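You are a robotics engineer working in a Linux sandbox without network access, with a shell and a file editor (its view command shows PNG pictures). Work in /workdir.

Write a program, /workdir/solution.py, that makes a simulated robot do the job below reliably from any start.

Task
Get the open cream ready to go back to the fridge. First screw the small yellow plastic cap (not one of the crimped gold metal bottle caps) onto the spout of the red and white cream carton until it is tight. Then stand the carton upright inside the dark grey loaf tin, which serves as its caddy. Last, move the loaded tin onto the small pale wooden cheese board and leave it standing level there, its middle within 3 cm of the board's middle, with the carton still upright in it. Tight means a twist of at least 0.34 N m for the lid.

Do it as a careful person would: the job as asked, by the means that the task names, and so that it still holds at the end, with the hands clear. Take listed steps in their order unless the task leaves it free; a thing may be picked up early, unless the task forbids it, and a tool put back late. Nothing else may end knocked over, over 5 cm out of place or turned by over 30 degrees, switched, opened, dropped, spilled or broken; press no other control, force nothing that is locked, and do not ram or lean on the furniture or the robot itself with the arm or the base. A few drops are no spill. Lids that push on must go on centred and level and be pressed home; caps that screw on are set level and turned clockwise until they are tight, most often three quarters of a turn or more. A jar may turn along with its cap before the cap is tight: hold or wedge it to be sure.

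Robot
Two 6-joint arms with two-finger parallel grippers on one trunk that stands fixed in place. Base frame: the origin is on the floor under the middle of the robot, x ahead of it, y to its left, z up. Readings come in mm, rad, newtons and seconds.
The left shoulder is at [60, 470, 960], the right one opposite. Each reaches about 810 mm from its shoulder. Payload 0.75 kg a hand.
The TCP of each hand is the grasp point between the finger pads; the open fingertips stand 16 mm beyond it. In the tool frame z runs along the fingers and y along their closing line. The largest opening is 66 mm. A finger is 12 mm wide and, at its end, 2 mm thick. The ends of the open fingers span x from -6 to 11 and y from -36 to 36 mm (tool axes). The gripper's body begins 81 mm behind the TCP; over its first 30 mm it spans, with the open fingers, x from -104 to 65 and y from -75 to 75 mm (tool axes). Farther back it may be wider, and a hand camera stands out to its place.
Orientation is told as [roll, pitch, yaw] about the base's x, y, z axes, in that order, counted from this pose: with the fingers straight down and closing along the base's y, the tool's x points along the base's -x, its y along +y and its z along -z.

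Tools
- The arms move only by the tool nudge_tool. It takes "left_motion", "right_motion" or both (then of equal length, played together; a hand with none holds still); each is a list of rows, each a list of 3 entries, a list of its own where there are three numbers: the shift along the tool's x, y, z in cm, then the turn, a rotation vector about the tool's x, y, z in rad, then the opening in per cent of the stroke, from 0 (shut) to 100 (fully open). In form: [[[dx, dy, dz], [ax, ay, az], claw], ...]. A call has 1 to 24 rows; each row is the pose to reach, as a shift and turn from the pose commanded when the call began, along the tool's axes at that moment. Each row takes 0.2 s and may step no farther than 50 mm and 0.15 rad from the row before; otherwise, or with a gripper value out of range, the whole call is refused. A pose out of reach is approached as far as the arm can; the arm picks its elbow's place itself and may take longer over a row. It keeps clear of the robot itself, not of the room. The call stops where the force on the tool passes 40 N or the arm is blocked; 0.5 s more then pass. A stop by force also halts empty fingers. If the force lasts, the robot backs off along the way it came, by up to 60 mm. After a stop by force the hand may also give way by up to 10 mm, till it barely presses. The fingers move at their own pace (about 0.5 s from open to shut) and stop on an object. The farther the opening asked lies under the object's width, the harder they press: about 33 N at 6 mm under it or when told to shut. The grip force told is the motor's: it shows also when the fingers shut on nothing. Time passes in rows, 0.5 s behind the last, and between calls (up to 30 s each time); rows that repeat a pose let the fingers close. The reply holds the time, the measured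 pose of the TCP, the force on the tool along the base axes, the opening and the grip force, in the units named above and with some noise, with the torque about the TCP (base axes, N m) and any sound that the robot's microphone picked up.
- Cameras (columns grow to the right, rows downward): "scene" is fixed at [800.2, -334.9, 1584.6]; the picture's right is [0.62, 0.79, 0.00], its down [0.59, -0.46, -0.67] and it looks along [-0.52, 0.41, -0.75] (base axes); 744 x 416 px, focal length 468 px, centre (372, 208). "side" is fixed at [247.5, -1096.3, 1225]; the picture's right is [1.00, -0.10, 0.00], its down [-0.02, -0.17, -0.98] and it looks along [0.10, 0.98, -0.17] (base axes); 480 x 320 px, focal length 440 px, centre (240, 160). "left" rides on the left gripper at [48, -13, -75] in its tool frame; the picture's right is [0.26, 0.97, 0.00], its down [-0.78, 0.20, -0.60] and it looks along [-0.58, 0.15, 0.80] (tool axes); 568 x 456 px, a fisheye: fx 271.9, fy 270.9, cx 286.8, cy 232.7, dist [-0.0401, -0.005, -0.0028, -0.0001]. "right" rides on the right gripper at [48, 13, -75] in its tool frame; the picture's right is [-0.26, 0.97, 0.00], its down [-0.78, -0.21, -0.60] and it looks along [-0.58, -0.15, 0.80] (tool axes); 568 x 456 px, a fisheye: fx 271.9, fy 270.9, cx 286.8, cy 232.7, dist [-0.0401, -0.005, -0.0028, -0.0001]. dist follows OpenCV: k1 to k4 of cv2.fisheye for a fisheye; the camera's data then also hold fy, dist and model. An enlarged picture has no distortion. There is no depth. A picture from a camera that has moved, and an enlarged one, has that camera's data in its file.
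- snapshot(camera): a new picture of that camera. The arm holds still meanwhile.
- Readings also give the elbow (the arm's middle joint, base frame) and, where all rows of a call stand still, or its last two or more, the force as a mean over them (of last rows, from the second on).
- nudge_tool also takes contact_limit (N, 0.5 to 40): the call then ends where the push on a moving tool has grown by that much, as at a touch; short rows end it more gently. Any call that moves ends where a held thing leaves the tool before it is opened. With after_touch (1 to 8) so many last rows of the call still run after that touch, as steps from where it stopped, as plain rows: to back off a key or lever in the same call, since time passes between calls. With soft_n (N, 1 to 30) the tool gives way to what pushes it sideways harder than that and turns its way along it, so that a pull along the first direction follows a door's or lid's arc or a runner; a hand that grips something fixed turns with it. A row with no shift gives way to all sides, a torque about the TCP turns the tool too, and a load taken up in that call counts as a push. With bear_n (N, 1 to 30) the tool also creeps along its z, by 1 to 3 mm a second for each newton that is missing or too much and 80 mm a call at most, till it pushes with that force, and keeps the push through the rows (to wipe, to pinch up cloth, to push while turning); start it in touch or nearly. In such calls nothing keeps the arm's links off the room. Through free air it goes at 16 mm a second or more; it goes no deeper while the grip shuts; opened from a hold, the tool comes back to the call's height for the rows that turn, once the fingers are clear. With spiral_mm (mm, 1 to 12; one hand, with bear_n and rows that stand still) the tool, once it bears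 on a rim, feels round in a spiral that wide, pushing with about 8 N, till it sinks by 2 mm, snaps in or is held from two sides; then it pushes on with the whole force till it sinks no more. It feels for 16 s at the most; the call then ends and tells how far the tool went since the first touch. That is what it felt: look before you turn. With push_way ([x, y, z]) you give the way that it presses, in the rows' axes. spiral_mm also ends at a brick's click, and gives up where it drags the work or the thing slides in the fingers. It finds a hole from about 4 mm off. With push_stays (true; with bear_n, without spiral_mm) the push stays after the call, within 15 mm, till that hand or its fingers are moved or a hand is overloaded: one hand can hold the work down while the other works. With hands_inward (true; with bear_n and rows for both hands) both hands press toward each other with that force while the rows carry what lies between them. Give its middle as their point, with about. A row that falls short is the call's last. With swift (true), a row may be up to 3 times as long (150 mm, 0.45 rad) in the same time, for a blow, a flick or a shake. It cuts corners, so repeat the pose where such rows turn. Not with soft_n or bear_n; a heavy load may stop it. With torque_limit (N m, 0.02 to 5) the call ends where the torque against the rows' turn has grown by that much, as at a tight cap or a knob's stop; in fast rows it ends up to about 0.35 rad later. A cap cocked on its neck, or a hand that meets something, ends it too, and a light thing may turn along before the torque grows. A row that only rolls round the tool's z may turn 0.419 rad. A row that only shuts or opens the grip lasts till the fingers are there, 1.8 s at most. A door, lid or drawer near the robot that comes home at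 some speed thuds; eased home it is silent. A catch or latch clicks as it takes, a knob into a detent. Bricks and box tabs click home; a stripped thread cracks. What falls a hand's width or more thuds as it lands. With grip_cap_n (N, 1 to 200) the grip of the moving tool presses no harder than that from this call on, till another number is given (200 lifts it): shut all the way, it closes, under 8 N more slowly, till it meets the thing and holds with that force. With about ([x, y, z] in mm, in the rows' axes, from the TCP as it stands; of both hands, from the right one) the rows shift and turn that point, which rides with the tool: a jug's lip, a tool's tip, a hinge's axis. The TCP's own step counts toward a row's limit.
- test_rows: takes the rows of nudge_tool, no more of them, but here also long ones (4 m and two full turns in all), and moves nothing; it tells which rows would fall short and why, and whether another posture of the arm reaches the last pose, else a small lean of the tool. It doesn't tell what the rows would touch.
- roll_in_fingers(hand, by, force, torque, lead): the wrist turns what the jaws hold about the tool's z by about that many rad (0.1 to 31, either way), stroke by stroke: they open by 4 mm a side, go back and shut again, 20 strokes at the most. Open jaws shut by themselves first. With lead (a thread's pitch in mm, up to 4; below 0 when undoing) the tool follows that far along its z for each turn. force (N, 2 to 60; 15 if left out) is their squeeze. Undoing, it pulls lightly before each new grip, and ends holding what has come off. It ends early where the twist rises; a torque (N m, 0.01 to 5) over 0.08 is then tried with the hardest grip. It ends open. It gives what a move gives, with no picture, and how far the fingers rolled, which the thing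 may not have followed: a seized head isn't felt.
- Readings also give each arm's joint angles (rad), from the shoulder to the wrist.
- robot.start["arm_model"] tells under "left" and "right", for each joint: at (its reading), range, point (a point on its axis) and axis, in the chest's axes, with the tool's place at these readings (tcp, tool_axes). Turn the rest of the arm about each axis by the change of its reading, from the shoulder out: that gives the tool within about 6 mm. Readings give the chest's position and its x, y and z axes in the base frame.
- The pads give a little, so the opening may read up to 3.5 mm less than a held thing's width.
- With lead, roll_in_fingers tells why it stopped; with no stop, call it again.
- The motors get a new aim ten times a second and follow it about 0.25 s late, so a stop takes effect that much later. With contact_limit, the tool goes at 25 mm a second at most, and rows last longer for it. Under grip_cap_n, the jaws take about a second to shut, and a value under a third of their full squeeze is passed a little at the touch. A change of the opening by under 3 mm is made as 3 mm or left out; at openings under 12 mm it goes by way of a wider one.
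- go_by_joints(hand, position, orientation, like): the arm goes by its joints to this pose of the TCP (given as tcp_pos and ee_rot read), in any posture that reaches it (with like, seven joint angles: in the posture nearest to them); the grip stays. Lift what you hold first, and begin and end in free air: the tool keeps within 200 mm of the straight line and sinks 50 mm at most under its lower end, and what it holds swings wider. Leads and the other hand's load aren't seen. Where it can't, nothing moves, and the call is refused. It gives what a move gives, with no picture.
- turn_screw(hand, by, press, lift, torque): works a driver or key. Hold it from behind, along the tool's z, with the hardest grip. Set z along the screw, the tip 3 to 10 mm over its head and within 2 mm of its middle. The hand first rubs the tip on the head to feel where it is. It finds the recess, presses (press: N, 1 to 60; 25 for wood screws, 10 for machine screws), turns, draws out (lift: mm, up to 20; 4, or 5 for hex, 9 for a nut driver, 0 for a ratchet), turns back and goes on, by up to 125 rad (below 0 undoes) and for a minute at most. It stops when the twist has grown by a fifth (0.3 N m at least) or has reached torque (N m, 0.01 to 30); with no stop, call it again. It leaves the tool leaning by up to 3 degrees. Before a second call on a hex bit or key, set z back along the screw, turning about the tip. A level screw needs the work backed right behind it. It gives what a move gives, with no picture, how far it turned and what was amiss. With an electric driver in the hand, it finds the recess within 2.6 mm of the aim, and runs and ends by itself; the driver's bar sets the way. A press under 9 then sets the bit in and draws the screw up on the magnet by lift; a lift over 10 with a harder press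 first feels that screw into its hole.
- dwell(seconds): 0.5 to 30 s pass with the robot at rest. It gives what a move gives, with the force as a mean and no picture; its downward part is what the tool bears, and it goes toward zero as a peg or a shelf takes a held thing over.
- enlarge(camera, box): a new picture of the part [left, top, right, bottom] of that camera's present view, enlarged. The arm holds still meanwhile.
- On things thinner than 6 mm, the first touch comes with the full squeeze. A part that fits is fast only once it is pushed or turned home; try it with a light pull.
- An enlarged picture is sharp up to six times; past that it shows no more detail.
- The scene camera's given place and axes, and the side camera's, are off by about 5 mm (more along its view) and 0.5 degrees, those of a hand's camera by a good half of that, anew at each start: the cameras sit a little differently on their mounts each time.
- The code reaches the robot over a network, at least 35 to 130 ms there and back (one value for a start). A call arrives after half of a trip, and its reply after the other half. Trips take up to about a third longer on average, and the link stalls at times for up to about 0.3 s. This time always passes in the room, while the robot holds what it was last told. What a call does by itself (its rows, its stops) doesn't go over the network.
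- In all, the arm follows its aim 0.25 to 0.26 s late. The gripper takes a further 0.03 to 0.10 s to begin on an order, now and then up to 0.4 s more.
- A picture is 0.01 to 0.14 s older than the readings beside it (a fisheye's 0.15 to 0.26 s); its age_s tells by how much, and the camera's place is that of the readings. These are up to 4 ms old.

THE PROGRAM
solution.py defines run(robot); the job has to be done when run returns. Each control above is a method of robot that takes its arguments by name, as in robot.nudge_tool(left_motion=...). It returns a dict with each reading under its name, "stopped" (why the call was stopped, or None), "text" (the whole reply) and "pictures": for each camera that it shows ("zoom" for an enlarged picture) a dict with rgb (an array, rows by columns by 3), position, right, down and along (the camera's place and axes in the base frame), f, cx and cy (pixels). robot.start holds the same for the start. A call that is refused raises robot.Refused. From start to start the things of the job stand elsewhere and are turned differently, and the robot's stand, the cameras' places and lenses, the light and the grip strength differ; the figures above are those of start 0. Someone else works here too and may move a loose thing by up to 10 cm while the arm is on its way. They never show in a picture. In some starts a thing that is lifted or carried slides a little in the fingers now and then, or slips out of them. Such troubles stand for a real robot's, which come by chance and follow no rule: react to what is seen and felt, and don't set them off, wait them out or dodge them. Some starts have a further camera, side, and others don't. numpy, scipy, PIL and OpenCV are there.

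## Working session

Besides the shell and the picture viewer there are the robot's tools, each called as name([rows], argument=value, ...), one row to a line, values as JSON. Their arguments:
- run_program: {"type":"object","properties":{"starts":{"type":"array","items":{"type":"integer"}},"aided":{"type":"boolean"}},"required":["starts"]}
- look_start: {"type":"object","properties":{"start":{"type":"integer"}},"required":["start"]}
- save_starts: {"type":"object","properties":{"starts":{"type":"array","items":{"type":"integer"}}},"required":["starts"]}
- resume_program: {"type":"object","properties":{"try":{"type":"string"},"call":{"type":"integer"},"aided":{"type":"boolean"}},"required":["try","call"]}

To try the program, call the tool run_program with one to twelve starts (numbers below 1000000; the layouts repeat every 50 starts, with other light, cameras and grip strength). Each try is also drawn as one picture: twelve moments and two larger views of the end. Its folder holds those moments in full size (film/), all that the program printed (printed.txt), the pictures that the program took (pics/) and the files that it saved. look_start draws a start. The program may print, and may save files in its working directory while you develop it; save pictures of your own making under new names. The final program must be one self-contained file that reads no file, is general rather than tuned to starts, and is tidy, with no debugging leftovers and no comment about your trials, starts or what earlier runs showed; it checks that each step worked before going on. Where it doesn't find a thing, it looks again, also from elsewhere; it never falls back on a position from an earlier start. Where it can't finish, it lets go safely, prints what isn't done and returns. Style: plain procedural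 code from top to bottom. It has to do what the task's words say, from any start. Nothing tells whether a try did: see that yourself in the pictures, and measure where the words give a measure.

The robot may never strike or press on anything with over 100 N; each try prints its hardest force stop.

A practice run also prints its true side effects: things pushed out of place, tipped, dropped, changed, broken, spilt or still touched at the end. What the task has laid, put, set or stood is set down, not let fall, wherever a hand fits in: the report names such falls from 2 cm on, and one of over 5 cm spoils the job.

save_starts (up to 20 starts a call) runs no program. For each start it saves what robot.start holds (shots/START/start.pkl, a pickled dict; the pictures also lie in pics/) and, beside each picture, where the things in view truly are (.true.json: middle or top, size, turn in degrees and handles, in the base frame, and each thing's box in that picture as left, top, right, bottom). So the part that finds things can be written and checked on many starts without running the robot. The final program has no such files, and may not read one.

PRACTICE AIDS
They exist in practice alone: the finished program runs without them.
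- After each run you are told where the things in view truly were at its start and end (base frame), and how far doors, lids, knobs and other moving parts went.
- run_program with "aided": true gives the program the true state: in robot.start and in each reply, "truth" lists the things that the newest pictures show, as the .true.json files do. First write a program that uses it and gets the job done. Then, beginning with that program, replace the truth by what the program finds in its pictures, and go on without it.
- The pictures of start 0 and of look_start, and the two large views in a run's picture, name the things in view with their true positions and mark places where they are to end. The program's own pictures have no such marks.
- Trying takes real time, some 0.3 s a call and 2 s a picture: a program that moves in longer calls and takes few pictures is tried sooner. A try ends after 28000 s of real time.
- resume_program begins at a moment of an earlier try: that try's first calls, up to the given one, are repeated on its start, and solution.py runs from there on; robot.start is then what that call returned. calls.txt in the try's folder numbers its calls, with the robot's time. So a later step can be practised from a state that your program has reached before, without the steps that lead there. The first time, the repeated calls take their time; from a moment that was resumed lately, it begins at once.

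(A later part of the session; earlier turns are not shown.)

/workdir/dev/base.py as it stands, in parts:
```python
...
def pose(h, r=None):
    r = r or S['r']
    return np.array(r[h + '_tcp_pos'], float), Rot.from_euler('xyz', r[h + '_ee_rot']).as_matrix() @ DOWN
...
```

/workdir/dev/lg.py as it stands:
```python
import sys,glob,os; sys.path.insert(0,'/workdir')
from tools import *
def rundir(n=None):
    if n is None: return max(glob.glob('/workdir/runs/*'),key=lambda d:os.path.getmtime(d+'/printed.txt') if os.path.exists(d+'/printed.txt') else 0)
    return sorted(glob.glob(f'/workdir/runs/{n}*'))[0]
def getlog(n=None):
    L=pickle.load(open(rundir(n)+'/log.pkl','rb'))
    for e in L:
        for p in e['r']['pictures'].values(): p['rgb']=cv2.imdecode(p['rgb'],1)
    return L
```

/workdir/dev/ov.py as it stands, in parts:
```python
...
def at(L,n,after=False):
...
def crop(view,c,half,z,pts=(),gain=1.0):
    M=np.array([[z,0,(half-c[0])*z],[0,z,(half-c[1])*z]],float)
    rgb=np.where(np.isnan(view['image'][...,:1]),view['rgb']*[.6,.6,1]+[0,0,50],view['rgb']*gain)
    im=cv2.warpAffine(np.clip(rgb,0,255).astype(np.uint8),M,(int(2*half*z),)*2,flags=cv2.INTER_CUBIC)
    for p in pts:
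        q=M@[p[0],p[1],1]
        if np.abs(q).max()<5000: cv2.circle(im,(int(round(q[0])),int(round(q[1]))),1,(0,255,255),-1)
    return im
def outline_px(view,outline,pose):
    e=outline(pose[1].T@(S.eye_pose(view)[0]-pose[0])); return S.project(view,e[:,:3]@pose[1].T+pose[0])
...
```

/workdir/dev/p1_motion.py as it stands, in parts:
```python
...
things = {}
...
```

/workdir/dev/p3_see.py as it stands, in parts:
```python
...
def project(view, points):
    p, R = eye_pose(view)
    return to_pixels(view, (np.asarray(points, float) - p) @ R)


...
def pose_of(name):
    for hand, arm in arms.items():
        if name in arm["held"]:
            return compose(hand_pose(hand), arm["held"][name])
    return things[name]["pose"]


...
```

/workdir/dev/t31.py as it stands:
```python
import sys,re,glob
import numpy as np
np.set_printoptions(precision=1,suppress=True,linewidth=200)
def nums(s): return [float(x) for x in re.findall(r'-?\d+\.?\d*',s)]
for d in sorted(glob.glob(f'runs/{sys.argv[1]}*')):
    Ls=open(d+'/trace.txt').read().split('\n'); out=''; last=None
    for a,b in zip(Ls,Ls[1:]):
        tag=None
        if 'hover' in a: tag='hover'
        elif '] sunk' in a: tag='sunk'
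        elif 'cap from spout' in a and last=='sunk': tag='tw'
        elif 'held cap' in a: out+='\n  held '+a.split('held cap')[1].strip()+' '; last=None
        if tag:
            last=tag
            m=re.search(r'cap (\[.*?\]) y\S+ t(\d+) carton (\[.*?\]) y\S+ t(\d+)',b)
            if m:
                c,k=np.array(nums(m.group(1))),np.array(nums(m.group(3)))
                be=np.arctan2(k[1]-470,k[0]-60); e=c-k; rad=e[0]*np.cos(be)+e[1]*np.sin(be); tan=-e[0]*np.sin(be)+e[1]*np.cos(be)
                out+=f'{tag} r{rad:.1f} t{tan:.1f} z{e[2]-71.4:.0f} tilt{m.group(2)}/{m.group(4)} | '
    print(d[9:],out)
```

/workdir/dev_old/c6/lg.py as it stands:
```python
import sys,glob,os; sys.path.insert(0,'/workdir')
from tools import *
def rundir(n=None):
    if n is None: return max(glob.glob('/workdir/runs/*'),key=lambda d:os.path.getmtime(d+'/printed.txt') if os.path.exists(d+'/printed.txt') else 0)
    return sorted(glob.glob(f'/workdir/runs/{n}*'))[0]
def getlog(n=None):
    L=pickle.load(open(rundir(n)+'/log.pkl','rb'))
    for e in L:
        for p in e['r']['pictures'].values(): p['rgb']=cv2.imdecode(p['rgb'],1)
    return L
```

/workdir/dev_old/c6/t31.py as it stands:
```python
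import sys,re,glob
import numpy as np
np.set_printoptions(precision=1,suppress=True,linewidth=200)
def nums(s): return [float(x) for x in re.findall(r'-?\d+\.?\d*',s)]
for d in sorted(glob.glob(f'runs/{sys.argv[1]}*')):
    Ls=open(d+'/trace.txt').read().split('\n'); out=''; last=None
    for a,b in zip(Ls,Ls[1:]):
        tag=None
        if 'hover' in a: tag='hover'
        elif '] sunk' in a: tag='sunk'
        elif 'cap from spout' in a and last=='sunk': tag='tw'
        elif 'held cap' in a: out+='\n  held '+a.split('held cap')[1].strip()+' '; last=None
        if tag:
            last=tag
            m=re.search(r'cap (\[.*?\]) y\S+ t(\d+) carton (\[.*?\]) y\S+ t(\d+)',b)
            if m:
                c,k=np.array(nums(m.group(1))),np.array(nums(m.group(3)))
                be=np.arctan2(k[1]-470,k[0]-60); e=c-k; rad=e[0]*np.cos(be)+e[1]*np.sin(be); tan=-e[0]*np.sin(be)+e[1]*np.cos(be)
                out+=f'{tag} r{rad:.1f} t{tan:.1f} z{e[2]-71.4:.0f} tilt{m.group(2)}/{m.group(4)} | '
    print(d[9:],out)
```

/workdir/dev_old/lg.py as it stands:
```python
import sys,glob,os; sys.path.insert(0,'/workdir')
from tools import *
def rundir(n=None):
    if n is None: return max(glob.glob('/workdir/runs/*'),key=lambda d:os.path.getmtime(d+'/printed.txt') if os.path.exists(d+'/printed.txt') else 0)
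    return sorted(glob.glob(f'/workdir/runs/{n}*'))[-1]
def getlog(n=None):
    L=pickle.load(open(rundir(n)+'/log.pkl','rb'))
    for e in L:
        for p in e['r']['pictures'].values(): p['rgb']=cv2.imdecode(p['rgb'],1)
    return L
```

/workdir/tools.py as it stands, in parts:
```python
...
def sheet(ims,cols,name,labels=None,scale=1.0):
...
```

```bash
cd /workdir; python3 dev/sum.py 030 | cut -c1-1100; python3 dev/t31.py 030 | cut -c1-330
```

```text
030_start2 Fmax 20: #13 take carton; #28 take carton; #36 take cap; (-0.0,2.8 q0.43); (0.4,0.3 q0.62); (0.2,-3.9 q0.49); (0.2,-4.9 q0.33); (0.5,-7.4 q0.65); #88 take tin; #91 tin q0.27 d[0,0,0] r[0,0,0]
030_start12 Fmax 28: #13 take carton; #28 take carton; #36 take cap; (1.1,4.3 q0.34); (0.2,1.2 q0.32); (-0.7,-4.0 q0.31); (-1.6,-3.9 q0.37); (0.4,-6.5 q0.41); #85 TROUBLE the tin was not found; #103 take carton; #124 take tin; #145 tin q0.26 d[0,0,0] r[0,0,0]; #146 board err [ 1.3 11. ]; #149 board err [ 1.3 11.4]; #152 board err [-237.  -295.9]; #153 STOPPED stopped in row 4 (right hand): the force on the tool passed it; #154 STOPPED stopped in row 6 (right hand): the force on the tool passed it; #155 STOPPED stopped in row 6 (right hand): the force on the tool passed it; #155 TROUBLE the right hand was stopped: stopped in row 6 (right hand): the; #164 board err [-237.1 -295.6]; #172 take tin; #175 tin q0.08 d[0,0,0] r[0,0,0]; #178 tin q0.09 d[0,0,0] r[0,0,0]; #181 tin q0.1 d[0,0,0] r[0,0,0]; #184 tin q0.09 d[0,0,0] r[0,0,0]; #187 tin q0.1 d[0,0,0] r[0,0,0]; #190 tin q0.11 d[0,0,0] r[0,0,0]; #193 tin q0.1 d[0,0,0] r[0,0,0]; #196 tin q0.08 d[0,0,0] r[0,0,0]; #199 tin q0.11 d[0,0,0] r[0,0,0]; #200 board err [-236.8 -295. ]; #201 STOPPED stopped in row 4 (right hand): the force on the 
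030_start13 Fmax 19: #13 take carton; #28 take carton; #36 take cap; (2.2,7.0 q0.52); (0.9,1.0 q0.37); (-1.0,-4.7 q0.4); (-1.7,-4.0 q0.33); (-0.7,-6.4 q0.56); #93 take tin; #96 tin q0.17 d[0,0,0] r[0,0,0]; #99 tin q0.1 d[0,0,0] r[0,0,0]; #102 tin q0.13 d[0,0,0] r[0,0,0]; #105 tin q0.16 d[0,0,0] r[0,0,0]; #108 tin q0.11 d[0,0,0] r[0,0,0]; #111 tin q0.15 d[0,0,0] r[0,0,0]; #114 tin q0.12 d[0,0,0] r[0,0,0]
030_start16 Fmax 15: #13 take carton; #28 take carton; #36 take cap; (0.2,6.3 q0.33); (0.1,-3.9 q0.32); (-0.3,-5.0 q0.4); (1.0,-7.2 q0.47); #69 carton q0.53 d[-10,1,3] r[0,-1,-1]; #84 take tin; #87 tin q0.26 d[0,0,0] r[0,0,0]; #90 tin q0.11 d[0,0,0] r[0,0,0]; #96 tin q0.21 d[0,0,0] r[0,0,0]; #99 tin q0.24 d[0,0,0] r[0,0,0]; #102 tin q0.22 d[0,0,0] r[0,0,0]; #105 tin q0.21 d[0,0,0] r[0,0,0]
030_start17 Fmax 14: #13 take carton; #28 take carton; #30 carton q0.53 d[0,-2,4] r[-1,1,1]; #36 take cap; (1.6,0.7 q0.45); (-0.6,-4.8 q0.48); (-0.2,-4.7 q0.37); (0.4,-7.1 q0.53); #87 take tin; #90 tin q0.13 d[0,0,0] r[0,0,0]; #93 tin q0.24 d[0,0,0] r[0,0,0]; #99 tin q0.12 d[0,0,0] r[0,0,0]; #102 tin q0.18 d[0,0,0] r[0,0,0]; #105 tin q0.24 d[0,0,0] r[0,0,0]; #108 tin q0.12 d[0,0,0] r[0,0,0]; #111 tin q0.13 d[0,0,0] r[0,0,0]; #115 tin q0.21 d[0,0,0] r[0,0,0]; #126 board err [14.1  4.5]
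030_start18 Fmax 19: #13 take carton; #28 take carton; #36 take cap; (-0.5,7.0 q0.35); (-1.8,0.1 q0.37); (-1.3,-3.7 q0.4); (0.1,-4.5 q0.41); (1.0,-6.6 q0.43); #85 take tin; #88 tin q0.09 d[0,0,0] r[0,0,0]; #91 tin q0.08 d[0,0,0] r[0,0,0]; #94 tin q0.1 d[0,0,0] r[0,0,0]; #97 tin q0.1 d[0,0,0] r[0,0,0]; #99 hangs from rim [ 446.7 -144.9  897.6]
030_start19 Fmax 0: #68 board err [7.9 4.5]; #73 board err [8.  4.5]; #78 board err [8.1 4.5]; #83 board err [8.2 4.4]; #88 board err [8.3 4.4]; #93 board err [8.4 4.4]; #98 board err [8.5 4.5]; #103 board err [8.5 4.5]; #108 board err [8.6 4.5]; #113 board err [8.7 4.5]; #118 board err [8.7 4.5]; #123 board err [8.8 4.5]; #128 board err [8.9 4.5]; #133 board err [8.9 4.5]; #138 board err [8.9 4.6]; #143 board err [9.  4.6]; #148 tin err [7.5 5. ]; #148 board err [9.  4.6]; #153 tin err [7.5 5. ]; #153 board err [9.1 4.6]; #158 tin err [7.6 5. ]; #158 board err [9.1 4.6]; #163 tin err [7.6 5. ]; #163 board err [9.2 4.6]; #168 tin err [7.6 5. ]; #168 board err [9.2 4.6]; #173 tin err [7.6 5. ]; #173 board err [9.3 4.6]; #178 tin err [7.7 5. ]; #178 board err [9.3 4.6]; #183 tin err [7.7 5. ]; #183 board err [9.3 4.6]; #188 tin err [7.7 5. ]; #188 board err [9.3 4.6]; #193 tin err [7.7 4.9]; #193 board err [9.4 4.6]; #198 tin err [7.7 5. ]; #198 board err [9.4 4.6]; #203 tin err [7.7 5. ]; #203 board err [9.4 4.6]; #208 tin err [7.7 5. ]; #208 board err [9.4 4.6]; #213 tin err [7.8 5.1
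030_start51 Fmax 21: #14 take cap; #27 take carton; #42 take carton; #128 take cap; #129 STOPPED stopped in row 1 (left hand): the force on the tool passed its; (0.5,22.9 q0.19); (-4.8,-0.2 q0.34); (-0.7,-4.1 q0.36); (0.0,-3.8 q0.54); (0.4,-6.8 q0.47); #180 take tin; #183 tin q0.26 d[0,0,0] r[0,0,0]; #189 tin q0.26 d[0,0,0] r[0,0,0]; #198 tin q0.25 d[0,0,0] r[0,0,0]; #201 tin q0.23 d[0,0,0] r[0,0,0]
030_start55 Fmax 22: #13 take carton; #28 take carton; #36 take cap; (1.3,3.6 q0.44); (0.8,1.5 q0.33); (-1.6,0.2 q0.44); (-0.1,-4.7 q0.35); (0.9,-4.6 q0.41); (0.6,-7.5 q0.69); #92 take tin; #95 tin q0.1 d[0,0,0] r[0,0,0]; #98 tin q0.09 d[0,0,0] r[0,0,0]; #101 tin q0.1 d[0,0,0] r[0,0,0]; #104 tin q0.1 d[0,0,0] r[0,0,0]; #107 tin q0.13 d[0,0,0] r[0,0,0]; #110 tin q0.09 d[0,0,0] r[0,0,0]; #113 tin q0.09 d[0,0,0] r[0,0,0]; #116 tin q0.12 d[0,0,0] r[0,0,0]; #119 tin q0.1 d[0,0,0] r[0,0,0]
030_start56 Fmax 19: #16 take tin; #19 tin q0.09 d[0,0,0] r[0,0,0]; #31 take carton; #46 take carton; #55 take cap; (0.8,6.0 q0.38); (0.2,-4.8 q0.37); (-0.4,-5.0 q0.37); (0.6,-6.8 q0.53); #105 take tin
030_start58 Fmax 19: #14 take cap; #27 take carton; #30 carton q0.31 d[-5,0,0] r[0,-1,0]; #43 take carton; #51 take cap; (0.8,3.5 q0.37); (0.1,1.2 q0.38); (-1.0,-4.1 q0.34); (-0.3,-4.1 q0.53); (-0.1,-6.6 q0.58); #104 take tin; #107 tin q0.21 d[0,0,0] r[0,0,0]; #110 tin q0.24 d[0,0,0] r[0,0,0]; #113 tin q0.21 d[0,0,0] r[0,0,0]; #116 tin q0.21 d[0,0,0] r[0,0,0]; #119 tin q0.2 d[0,0,0] r[0,0,0]; #123 tin q0.2 d[0,0,0] r[0,0,0]; #127 tin q0.2 d[0,0,0] r[0,0,0]; #137 board err [9.5 1.7]
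030_start60 Fmax 16: #16 take tin; #19 tin q0.14 d[0,0,0] r[0,0,0]; #31 take carton; #34 carton q0.49 d[6,-1,16] r[1,0,0]; #43 carton err [ 9.1 -6.1]; #45 carton err [ 9.1 -6. ]; #46 take carton; #48 carton q0.54 d[1,-2,5] r[0,2,1]; #54 take cap; (1.4,4.0 q0.3); (-0.6,-4.8 q0.36); (-1.0,-4.8 q0.28); (0.4,-7.2 q0.63); #103 take tin; #106 tin q0.12 d[0,0,0] r[0,0,0]; #109 tin q0.12 d[0,0,0] r[0,0,0]; #112 tin q0.11 d[0,0,0] r[0,0,0]; #115 tin q0.11 d[0,0,0] r[0,0,0]; #118 tin q0.13 d[0,0,0] r[0,0,0]; #121 tin q0.11 d[0,0,0] r[0,0,0]; #124 tin q0.13 d[0,0,0] r[0,0,0]
start12 
  held [ 1.4 -0.1 14.9] hover r0.0 t0.0 z4 tilt1/1 | sunk r-1.6 t1.2 z1 tilt1/0 | tw r0.0 t0.0 z-4 tilt0/0 | sunk r0.0 t0.0 z-4 tilt0/0 | tw r0.0 t0.0 z-4 tilt0/0 | 
start13 
  held [ 1.5  0.1 16.2] hover r-0.8 t0.6 z6 tilt1/0 | sunk r-0.2 t1.4 z1 tilt1/0 | tw r0.8 t-0.6 z-4 tilt1/1 | sunk r0.8 t-0.6 z-4 tilt1/1 | tw r0.8 t-0.6 z-4 tilt1/1 | 
start16 
  held [ 2.2  0.1 16.3] hover r-0.1 t-1.4 z6 tilt0/0 | sunk r0.0 t0.0 z-4 tilt1/1 | tw r0.0 t0.0 z-4 tilt1/0 | 
start17 
  held [ 0.7 -0.1 14.5] hover r0.8 t-0.6 z1 tilt0/1 | sunk r0.0 t0.0 z-4 tilt0/0 | tw r0.0 t0.0 z-4 tilt0/0 | 
start18 
  held [ 0.1 -0.1 19. ] hover r-0.6 t-0.8 z7 tilt0/0 | sunk r0.8 t-0.6 z-0 tilt1/0 | tw r0.0 t0.0 z-4 tilt1/1 | sunk r0.0 t0.0 z-4 tilt1/1 | tw r-0.2 t1.4 z-4 tilt1/1 | 
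start19 
start2 
  held [ 0.9  0.2 18.6] hover r-1.4 t-0.1 z3 tilt2/0 | sunk r-1.5 t1.3 z1 tilt1/0 | tw r0.7 t0.8 z-4 tilt0/0 | sunk r0.7 t0.8 z-4 tilt0/0 | tw r0.0 t0.0 z-4 tilt0/0 | 
start51 
  held [ 3.3 -0.1 22.3] hover r1.0 t-2.0 z27 tilt4/0 | sunk r3.8 t-1.6 z2 tilt1/0 | tw r0.0 t0.0 z-4 tilt1/0 | sunk r0.0 t0.0 z-4 tilt1/0 | tw r0.0 t0.0 z-4 tilt1/0 | 
start55 
  held [ 0.5  0.4 16.5] hover r0.5 t2.2 z3 tilt0/0 | sunk r-1.0 t3.5 z1 tilt1/0 | tw r2.1 t0.9 z1 tilt1/0 | sunk r2.1 t0.9 z1 tilt1/0 | tw r1.4 t0.1 z-4 tilt1/1 | sunk r1.4 t0.1 z-4 tilt1/1 | tw r0.8 t-0.6 z-4 tilt1/1 | 
start56 
  held [ 0.3  0.2 17.5] hover r1.4 t-0.1 z6 tilt2/0 | sunk r0.0 t0.0 z-4 tilt0/0 | tw r0.7 t0.7 z-4 tilt1/0 | 
start58 
  held [ 2.9 -0.1 14.5] hover r-0.7 t0.7 z3 tilt1/0 | sunk r-0.0 t1.4 z1 tilt1/0 | tw r1.4 t0.0 z-4 tilt1/0 | sunk r1.4 t0.0 z-4 tilt1/0 | tw r0.7 t-0.7 z-4 tilt1/0 | 
start60 
  held [ 0.5  0.2 16.7] hover r0.8 t-0.6 z6 tilt0/1 | sunk r1.4 t0.1 z-3 tilt1/1 | tw r0.8 t-0.6 z-4 tilt1/1 | 
```

```bash
cd /workdir; head -50 runs/030_start19/trace.txt | cut -c1-220
```

```text
[0 #1]   seen scene tin [ 402.5 -177. ] 90 q0.71 e[6.5 3. ]
[0 #1]   seen scene board [ 547.6 -136.4] 90 q0.50 e[6.6 3.6]
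[0 #1]   seen scene carton [551.5  27.3] 20 q0.50 e[7.5 4.3]
[0 #1]   seen scene cap [442.3 125.3] -0 q0.85 e[6.3 5.3]
[0 #2]   seen side cap [441.3 120.1] 0 q0.75 e[5.3 0.1] carton [550.4  23.1] 20 q0.55 e[6.4 0.1] board [ 549.2 -138.3] 91 q0.47 e[8.2 1.7]
[9 #5]   seen right carton [547.8  24.5] 20 q0.42 e[3.8 1.5] tin [ 398.5 -181.8] 90 q0.60 e[ 2.5 -1.8]
[14 #8]   seen left carton [550.   25.7] 20 q0.37 e[6.  2.7] tin [ 399.6 -179.3] 90 q0.49 e[3.6 0.7] board [ 545.7 -136.3] 91 q0.44 e[4.7 3.7]
[14 #8] as it is -1.31
[14 #8] spot -0.75 [389.6 188.  860. ]
[20 #12]   seen left carton [550.6  26. ] 19 q0.35 e[6.6 3. ]
[20 #13]   seen scene cap [439.4 122.9] -0 q0.86 e[3.4 2.9] carton [549.   25.4] 19 q0.51 e[5.  2.4] tin [ 400.6 -177.7] 90 q0.60 e[4.6 2.3] board [ 546.7 -136.5] 90 q0.57 e[5.7 3.5]
[20 #13] as it is -1.37
[20 #13] spot -0.77 [390.6 188.  860. ]
[23 #15]   seen left carton [549.3  25.7] 19 q0.34 e[5.3 2.7]
[25 #17]   seen left carton [549.2  25.8] 19 q0.35 e[5.2 2.8]
[25 #18]   seen scene cap [439.7 123.4] -0 q0.86 e[3.7 3.4] carton [549.   25.6] 19 q0.51 e[5.  2.6] tin [ 401.  -176.7] 90 q0.65 e[5.  3.3] board [ 547.1 -136.3] 90 q0.56 e[6.1 3.7]
[25 #18] as it is -1.37
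[25 #18] spot -0.77 [391. 188. 860.]
[28 #20]   seen left carton [549.1  25.6] 19 q0.35 e[5.1 2.6]
[30 #22]   seen left carton [549.   25.6] 19 q0.34 e[5.  2.6]
[30 #23]   seen scene cap [439.8 123.7] -0 q0.86 e[3.8 3.7] carton [549.1  25.6] 19 q0.50 e[5.1 2.6] tin [ 401.2 -176.4] 90 q0.68 e[5.2 3.6] board [ 547.4 -136.3] 90 q0.56 e[6.4 3.7]
[30 #23] as it is -1.37
[30 #23] spot -0.79 [391.2 188.  860. ]
[34 #25]   seen left carton [549.3  25.5] 19 q0.32 e[5.3 2.5]
[35 #27]   seen left carton [549.3  25.7] 19 q0.34 e[5.3 2.7]
[35 #28]   seen scene cap [440.1 123.9] -0 q0.87 e[4.1 3.9] carton [549.3  25.6] 19 q0.50 e[5.3 2.6] tin [ 401.5 -176.1] 90 q0.68 e[5.5 3.9] board [ 547.7 -136.2] 90 q0.56 e[6.7 3.8]
[35 #28] as it is -1.37
[35 #28] spot -0.80 [391.5 188.  860. ]
[38 #30]   seen left carton [549.4  25.7] 19 q0.32 e[5.4 2.7]
[40 #32]   seen left carton [549.4  25.6] 19 q0.36 e[5.4 2.6]
[40 #33]   seen scene cap [440.3 124.1] -0 q0.85 e[4.3 4.1] carton [549.5  25.7] 19 q0.51 e[5.5 2.7] tin [ 401.7 -175.9] 90 q0.68 e[5.7 4.1] board [ 547.9 -136. ] 90 q0.56 e[6.9 4. ]
[40 #33] as it is -1.37
[40 #33] spot -0.81 [391.7 188.  860. ]
[44 #35]   seen left carton [549.5  25.6] 19 q0.37 e[5.5 2.6]
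[46 #37]   seen left carton [549.3  25.6] 18 q0.37 e[5.3 2.6]
[46 #38]   seen scene cap [440.5 124.2] -0 q0.86 e[4.5 4.2] carton [549.5  25.7] 19 q0.50 e[5.5 2.7] tin [ 401.8 -175.8] 90 q0.68 e[5.8 4.2] board [ 548.1 -136. ] 90 q0.56 e[7.1 4. ]
[46 #38] as it is -1.37
[46 #38] spot -0.82 [391.8 188.  860. ]
[49 #40]   seen left carton [549.7  25.9] 18 q0.37 e[5.7 2.9]
[51 #42]   seen left carton [549.6  25.8] 19 q0.34 e[5.6 2.8]
[51 #43]   seen scene cap [440.6 124.4] -0 q0.86 e[4.6 4.4] carton [549.7  25.8] 19 q0.51 e[5.7 2.8] tin [ 402.  -175.6] 90 q0.68 e[6.  4.4] board [ 548.3 -135.9] 90 q0.59 e[7.3 4.1]
[51 #43] as it is -1.37
[51 #43] spot -0.83 [392. 188. 860.]
[54 #45]   seen left carton [549.6  25.7] 19 q0.34 e[5.6 2.7]
[56 #47]   seen left carton [549.6  25.9] 19 q0.36 e[5.6 2.9]
[56 #48]   seen scene cap [440.7 124.5] -0 q0.86 e[4.7 4.5] carton [549.7  25.8] 19 q0.51 e[5.7 2.8] tin [ 402.  -175.5] 90 q0.69 e[6.  4.5] board [ 548.4 -135.8] 90 q0.59 e[7.4 4.2]
[56 #48] as it is -1.37
[56 #48] spot -0.83 [392. 202. 860.]
[59 #50]   seen left carton [549.9  25.9] 19 q0.32 e[5.9 2.9]
[60 #52]   seen left carton [549.6  25.7] 19 q0.35 e[5.6 2.7]
```

```bash
cd /workdir; grep -n "" runs/030_start51/trace.txt | sed -n 28,62p | cut -c1-200; grep -A8 "close on cap" runs/030_start51/trace.txt | tail -10 | cut -c1-300; python3 dev/ov.py 030_start19 10,12,15,17
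```

```text
28:[41 #24]   seen left carton [494.1  51.7] 68 q0.51 e[ 2.1 -0.3] board [ 494.1 -138.7] 91 q0.71 e[0.1 1.3]
29:[43 #26]   seen left carton [493.8  51.4] 68 q0.50 e[ 1.8 -0.6] board [ 494.6 -138.7] 91 q0.76 e[0.6 1.3]
30:[46 #27] close on carton miss [0.9 2.9 0.2]
31:[48 #28] gripped l p [491.6  50.3 956.7] F [ 4.3 -4.   0.3] M [0.21, 0.1, 0.13] o 53.80 g 13.80 q5 -44.20 
32:[48 #28]    TRUE carton [491, 51, 927] y-22 t1
33:[49 #29] lifted l p [492.7  50.8 968.9] F [-0.8  3.  -5.3] M [-0.04, 0.1, 0.01] o 53.80 g 14.10 q5 -42.95 
34:[49 #29]    TRUE carton [493, 52, 939] y-22 t1
35:[49 #30]   load carton 0.45 moved [-1.4  2.4 -0. ] [-0.7  0.2  0.9] tilt [-0.5 -1.2]
36:[54 #31] over [338.1 115.8 971.7] l p [342.6 115.9 975.4] F [-0.8  2.4 -4.6] M [-0.13, 0.04, -0.06] o 53.80 g 13.80 q5 -111.32 
37:[54 #31]    TRUE cap [372, 235, 865] y102 t0 carton [344, 115, 945] y35 t1 tin [350, -200, 895] y90 t0 board [494, -140, 872] y90 t0
38:[56 #32] low l p [339.2 114.8 968.6] F [ 0.  -1.9  2.2] M [0.13, 0.21, 0.14] o 53.80 g 14.00 q5 -112.54 
39:[56 #32]    TRUE carton [340, 113, 939] y35 t1
40:[58 #33] down [338.1 115.8 955.7] goal [340.4 118.  860. ] l p [334.2 114.3 956.1] F [-3.2  2.3  3.4] M [-0.14, -0.25, -0.22] o 54.00 g 14.00 q5 -113.65 
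41:[58 #33]    TRUE carton [335, 113, 927] y35 t0
42:[59 #34] let go l p [333.7 114.5 955.3] F [-1.  -0.6  1.8] M [0.2, -0.01, 0.04] o 66.00 g 0.00 q5 -113.65 
43:[59 #34]    TRUE carton [335, 113, 926] y35 t0
44:[62 #35] as it is 1.47
45:[72 #39]   seen right carton [338.3 109.5] 124 q0.53 e[ 3.3 -3.5] cap [377.5 235.7] 9 q0.70 e[5.5 0.7] board [ 494.3 -137.6] 90 q0.49 e[0.3 2.4]
46:[75 #41]   seen right carton [337.9 109.7] 124 q0.53 e[ 2.9 -3.3]
47:[78 #42] close on carton miss [ 4.9 -0.7 -1.7]
48:[79 #43] gripped r p [323.  100.3 945.9] F [-1.2 -7.6  0.9] M [-0.02, -0.11, 0.01] o 54.00 g 12.40 q5 -72.51 
49:[79 #43]    TRUE carton [335, 113, 927] y35 t0
50:[79 #44]   load carton 0.54 moved [-1.5 -1.6  2.3] [0.6 0.6 0.3] tilt [-0.  -0.5]
51:[87 #51]   seen left cap [370.1 234.2] 10 q0.70 e[-1.9 -0.8] tin [ 350.4 -200.5] 90 q0.59 e[ 0.4 -0.5] board [ 494.3 -138.5] 91 q0.58 e[0.3 1.5]
52:[92 #54]   seen left cap [370.4 234.5] 10 q0.65 e[-1.6 -0.5]
53:[100 #61]   seen left cap [370.3 234. ] 10 q0.70 e[-1.7 -1. ] tin [ 350.4 -200.3] 90 q0.72 e[ 0.4 -0.3] board [ 494.3 -138.7] 91 q0.61 e[0.3 1.3]
54:[105 #64]   seen left cap [370.6 234.5] 10 q0.57 e[-1.4 -0.5] board [ 494.7 -138.5] 91 q0.43 e[0.7 1.5]
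55:[112 #71]   seen left cap [370.8 234.3] 10 q0.71 e[-1.2 -0.7] tin [ 350.4 -200.1] 90 q0.70 e[ 0.4 -0.1] board [ 494.5 -138.9] 91 q0.61 e[0.5 1.1]
56:[117 #74]   seen left cap [370.8 234.4] 10 q0.64 e[-1.2 -0.6]
57:[124 #81]   seen left cap [371.  234.3] 10 q0.70 e[-1.  -0.7] tin [ 350.5 -200.3] 90 q0.72 e[ 0.5 -0.3] board [ 494.4 -139. ] 91 q0.61 e[0.4 1. ]
58:[130 #84]   seen left cap [371.1 234.3] 10 q0.61 e[-0.9 -0.7]
59:[134 #88]   seen left cap [371.3 234.4] 10 q0.51 e[-0.7 -0.6]
60:[138 #92]   seen left cap [371.6 234.6] 10 q0.64 e[-0.4 -0.4]
61:[140 #94]   seen left cap [371.5 234.3] 10 q0.53 e[-0.5 -0.7]
62:[144 #98]   seen left cap [371.5 234.4] 10 q0.57 e[-0.5 -0.6]
--
[175 #128] close on cap miss [ 0.  -2.   7.2]
[175 #129] STOPPED stopped in row 1 (left hand): the force on the tool passed its limit at 40 N (the readings are from after the stop); the commanded pose is now the mea
[176 #129] gripped l p [369.  230.3 884.4] F [ 6.6 -6.   5.7] M [0.38, 0.2, 0.05] o 26.00 g 27.70 q5 15.50 ['stopped in row 1 (left hand): the force on the tool passed its limit at 40 N (the readings are from after the stop); the commanded']
[176 #129]    TRUE cap [369, 232, 866] y102 t0
[183 #132]   load cap 0.35 moved [ 2.7 -0.1 -1.9] [0. 0. 0.] tilt [-1.5  1.8]
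[183 #132]   seen left carton [330.7 113.3] 123 q0.33 e[-4.3  0.3]
[183 #132] held cap [ 3.3 -0.1 22.3]
[183 #132]    TRUE cap [330, 123, 1040] y-95 t3 carton [335, 113, 927] y35 t0
[186 #134]   load carton 0.54 moved [-0.  -0.2  0.3] [0.1 0.1 0. ] tilt [ 0.2 -0.6]
```

View /workdir/v/a.jpg

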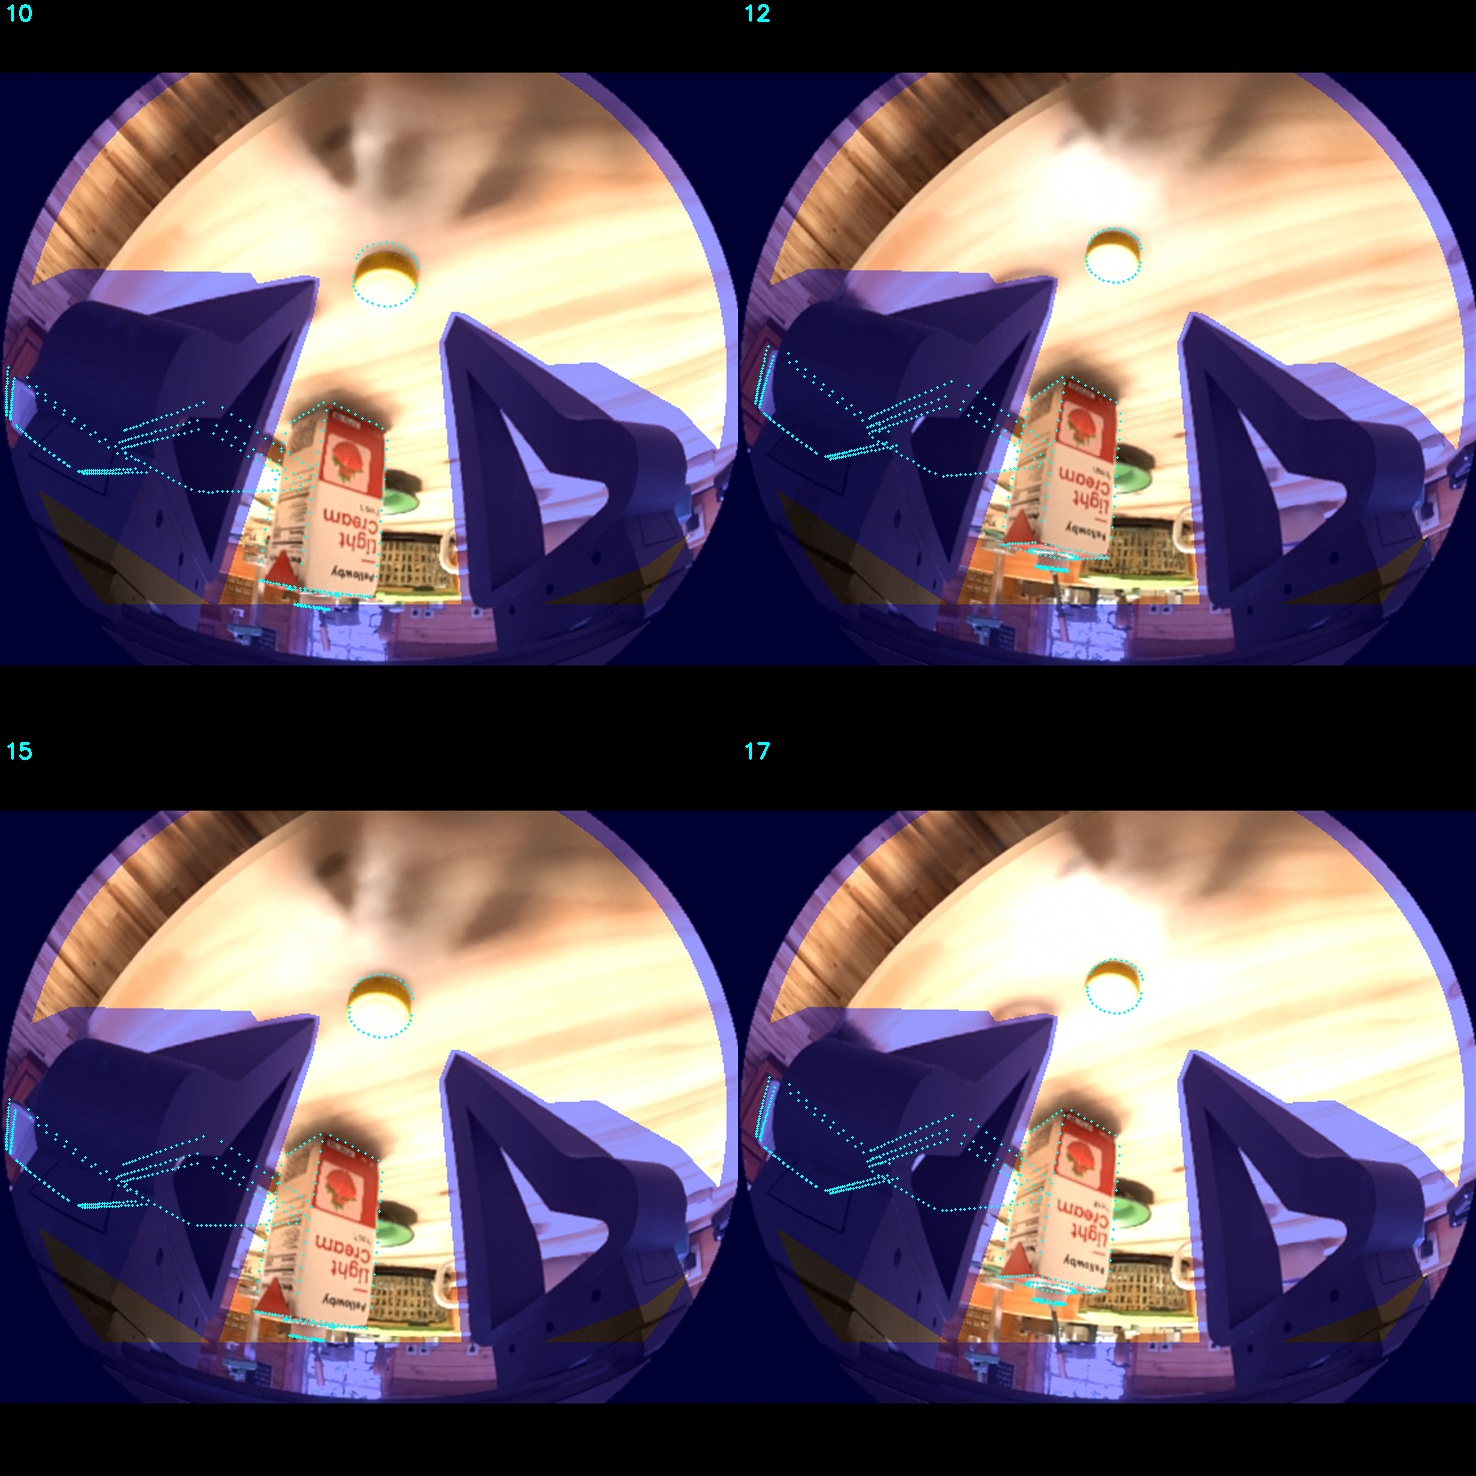

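```bash
cd /workdir; cat > dev/t33.py <<'E'
import sys; sys.path.insert(0,'/workdir/dev')
from ov import *
# crops about a thing: run name n1,n2.. half
L=getlog(sys.argv[1]); name=sys.argv[2]; ns=[int(a) for a in sys.argv[3].split(',')]; half=int(sys.argv[4]); ims=[]
for n in ns:
    v=at(L,n,True); pose=S.pose_of(name); c=S.project(v,pose[0]+5*S.UP)
    ims.append(crop(v,c,half,150/half,outline_px(v,S.things[name]['outline'],pose)))
sheet(ims,min(5,len(ns)),sys.argv[5] if len(sys.argv)>5 else 'a.jpg',ns)
E
python3 - <<'E'
import sys; sys.path.insert(0,'/workdir/dev')
from lg import *
L=getlog('030_start51'); print([(e['n'],e['kw'].get('camera')) for e in L if 44<e['n']<128 and e['name']=='snapshot'])
E
python3 dev/t33.py 030_start51 cap 47,49,51,54,56,58,88,92,94,125 60; sed -n '/#7[0-9]\]/,/#103\]/p' runs/030_start12/trace.txt | cut -c1-210 | head -40
```

```text
[(46, 'left'), (48, 'left'), (49, 'scene'), (51, 'left'), (54, 'left'), (56, 'left'), (58, 'left'), (59, 'scene'), (61, 'left'), (64, 'left'), (66, 'left'), (68, 'left'), (69, 'scene'), (71, 'left'), (74, 'left'), (76, 'left'), (78, 'left'), (79, 'scene'), (81, 'left'), (84, 'left'), (86, 'left'), (88, 'left'), (90, 'left'), (92, 'left'), (94, 'left'), (96, 'left'), (98, 'left'), (100, 'left'), (102, 'left'), (104, 'left'), (106, 'left'), (108, 'left'), (110, 'left'), (112, 'left'), (114, 'left'), (116, 'left'), (118, 'left'), (120, 'left'), (122, 'left'), (124, 'left'), (126, 'left')]
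[117 #70] lifted r p [ 327.3  117.6 1034.2] F [ 1.9  4.2 -5.1] M [-0.14, 0.12, -0.37] o 53.20 g 15.20 q5 -93.07 
[117 #70]    TRUE carton [337, 131, 1012] y-144 t2
[117 #71]   load carton 0.52 moved [0.2 0.6 0.3] [-0.5  0.2  0. ] tilt [-1.7  0.3]
[122 #72] over [ 326.7  -62.7 1041.5] r p [ 327.5  -62.6 1043.8] F [ -1.9 -10.8  -6.9] M [0.27, 0.06, 0.42] o 53.20 g 14.30 q5 -73.29 
[122 #72]    TRUE cap [340, -64, 1087] y-78 t1 carton [341, -64, 1022] y158 t1 tin [373, -188, 895] y91 t0 board [525, -10, 872] y90 t0
[122 #73]   load carton 0.57 moved [ 0.6 -0.4  0.6] [ 0.4  0.4 -0.1] tilt [-1.4  0.3]
[122 #74]   seen scene board [523.4 -10.3] 90 q0.62 e[-1.6 -0.3]
[122 #75]   seen left board [523.2 -10.3] 90 q0.61 e[-1.8 -0.3]
[127 #77]   seen left board [523.5 -10.8] 90 q0.70 e[-1.5 -0.8]
[130 #79]   seen left board [523.5 -10.7] 90 q0.84 e[-1.5 -0.7]
[133 #81]   seen left board [523.7 -10.5] 90 q0.83 e[-1.3 -0.5]
[136 #83]   seen left board [523.7 -10.8] 90 q0.83 e[-1.3 -0.8]
[140 #85]   seen scene board [523.6 -10.4] 90 q0.64 e[-1.4 -0.4]
[140 #85] TROUBLE the tin was not found
[140 #85]    TRUE cap [340, -64, 1087] y-78 t1 carton [341, -64, 1022] y158 t1 tin [373, -188, 895] y91 t0 board [525, -10, 872] y90 t0
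[143 #86] lifted r p [ 327.5  -62.5 1058.7] F [ 0.   1.  -5.6] M [-0.07, -0.13, -0.07] o 53.20 g 14.70 q5 -75.65 
[143 #86]    TRUE carton [341, -64, 1037] y158 t1
[143 #87]   load carton 0.59 moved [-0.1 -0.  -0. ] [-0.1 -0.   0.1] tilt [-1.6  0.6]
[150 #89] over [316.6 114.8 967.4] r p [312.3 115.9 970.7] F [ -1.7 -10.9  -1.8] M [0.0, 0.13, 0.21] o 53.20 g 14.80 q5 -78.48 
[150 #89]    TRUE cap [322, 130, 1012] y-20 t1 carton [320, 129, 947] y-144 t1 tin [373, -188, 895] y91 t0 board [525, -10, 872] y90 t0
[152 #90] low r p [316.6 116.3 964.3] F [-0.1  1.2  3.2] M [-0.06, 0.13, -0.15] o 53.20 g 14.80 q5 -76.91 
[152 #90]    TRUE carton [325, 130, 941] y-144 t1
[154 #91] down [316.6 114.8 951.4] goal [332.2 127.2 860. ] r p [315.8 114.3 950.4] F [0.1 3.1 1.7] M [-0.16, -0.38, -0.36] o 53.20 g 15.10 q5 -74.01 
[154 #91]    TRUE carton [324, 127, 927] y-144 t1
[155 #92] let go r p [315.2 114.8 949.8] F [0.2 4.6 1. ] M [-0.14, -0.3, -0.28] o 66.10 g 0.00 q5 -73.68 
[155 #92]    TRUE carton [323, 127, 926] y-144 t0
[165 #96]   seen scene board [524.1  -9.4] 90 q0.63 e[-0.9  0.6] carton [321.3 125.2] 37 q0.58 e[-1.7 -1.8]
[165 #97]   seen scene carton [321. 125.] 37 q0.59 e[-2. -2.] board [523.9  -9. ] 90 q0.63 e[-1.1  1. ]
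[165 #97]   seen scene tin [ 371.7 -188. ] 91 q0.57 e[-1.3 -0. ]
[165 #97] as it is 1.50
[174 #100]   seen right carton [322.1 125.5] 37 q0.46 e[-0.9 -1.5]
[176 #102]   seen right carton [322.2 125.6] 37 q0.41 e[-0.8 -1.4]
[179 #103] close on carton miss [ 0.7  0.  -0.4]Traceback (most recent call last):
  File "/workdir/dev/t33.py", line 6, in <module>
    v=at(L,n,True); pose=S.pose_of(name); c=S.project(v,pose[0]+5*S.UP)
  File "/workdir/dev/ov.py", line 13, in at
    return S.hand_view(h,e['r']['pictures'][h]) if h in S.arms else S.room_view(h,e['r']['pictures'][h])
                         ~~~~~~~~~~~~~~~~~~^^^
KeyError: 'left'
```

View /workdir/v/a.jpg

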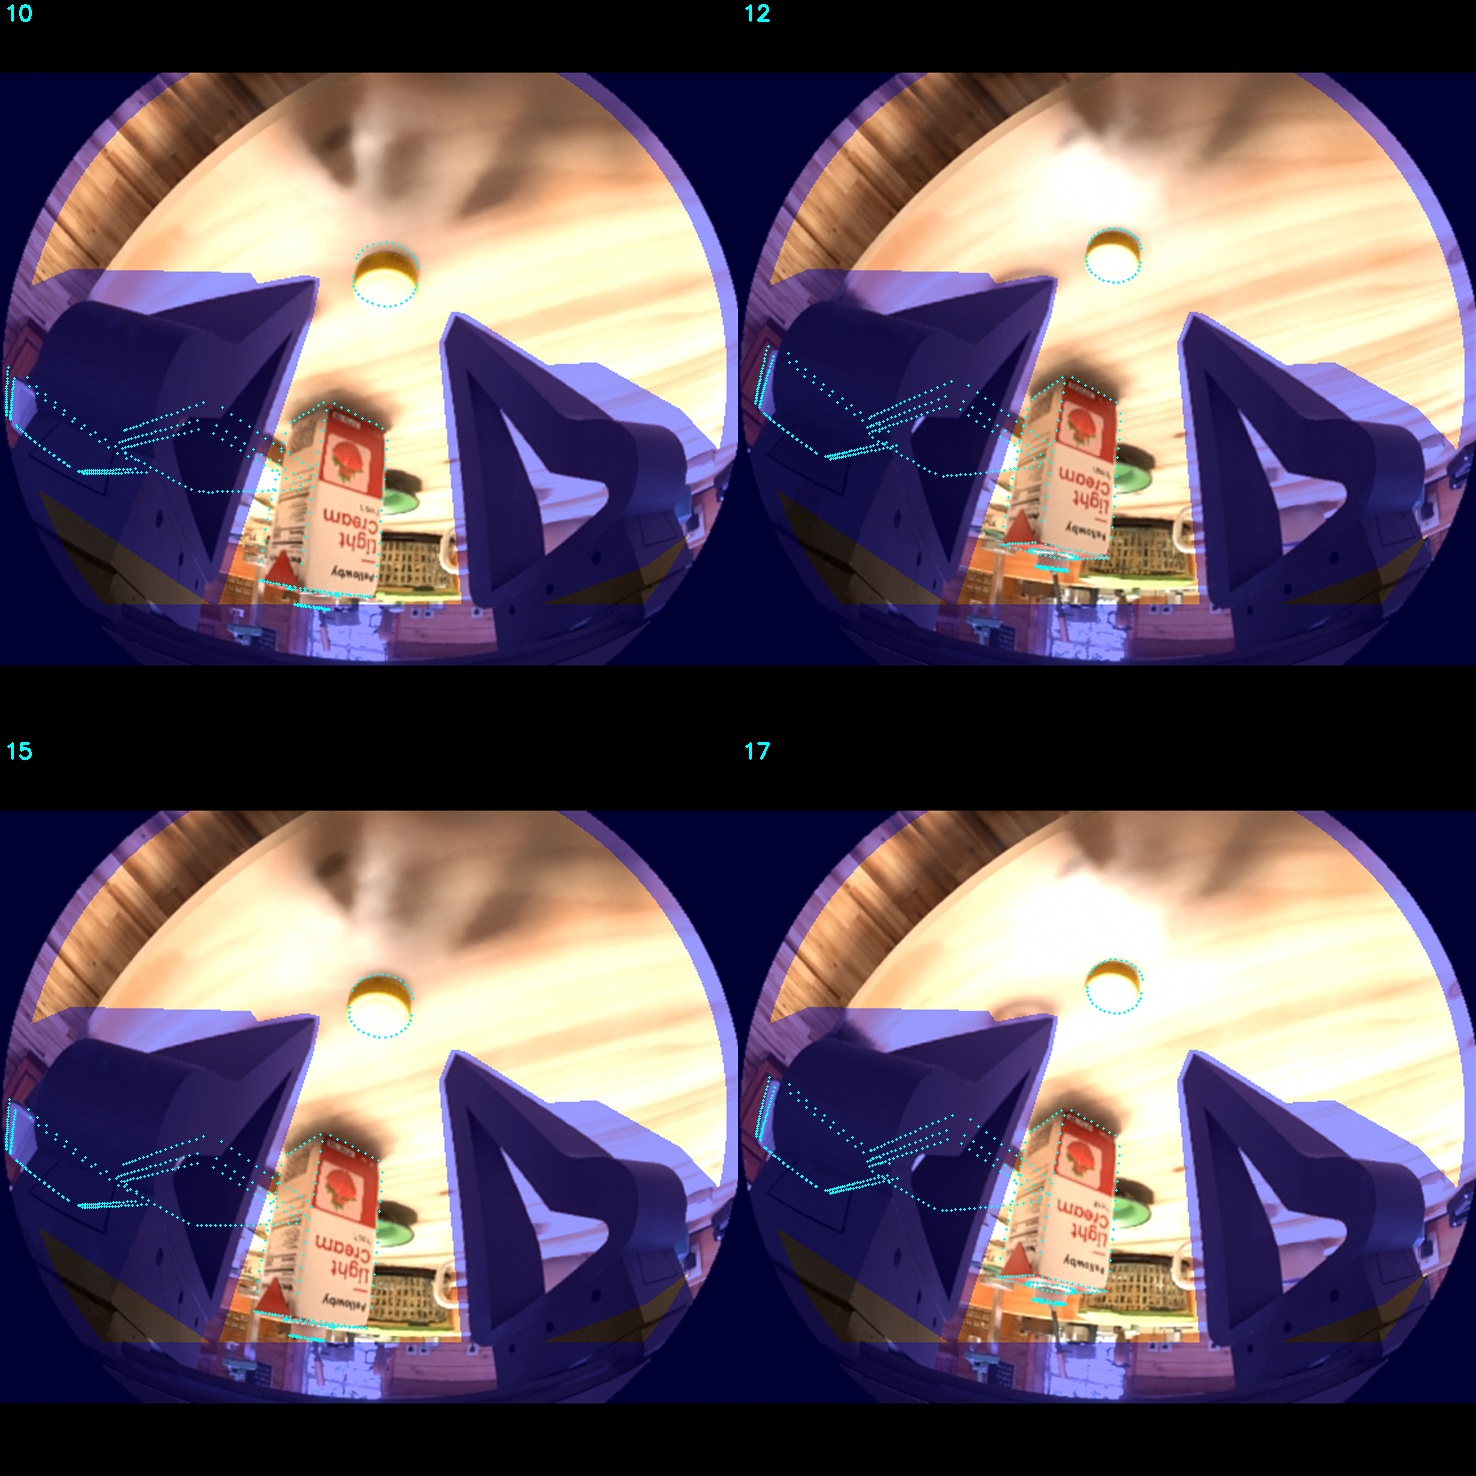

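```bash
cd /workdir; python3 dev/t33.py 030_start51 cap 46,48,51,54,56,58,88,90,124,126 60
```

```text
(no output)
```

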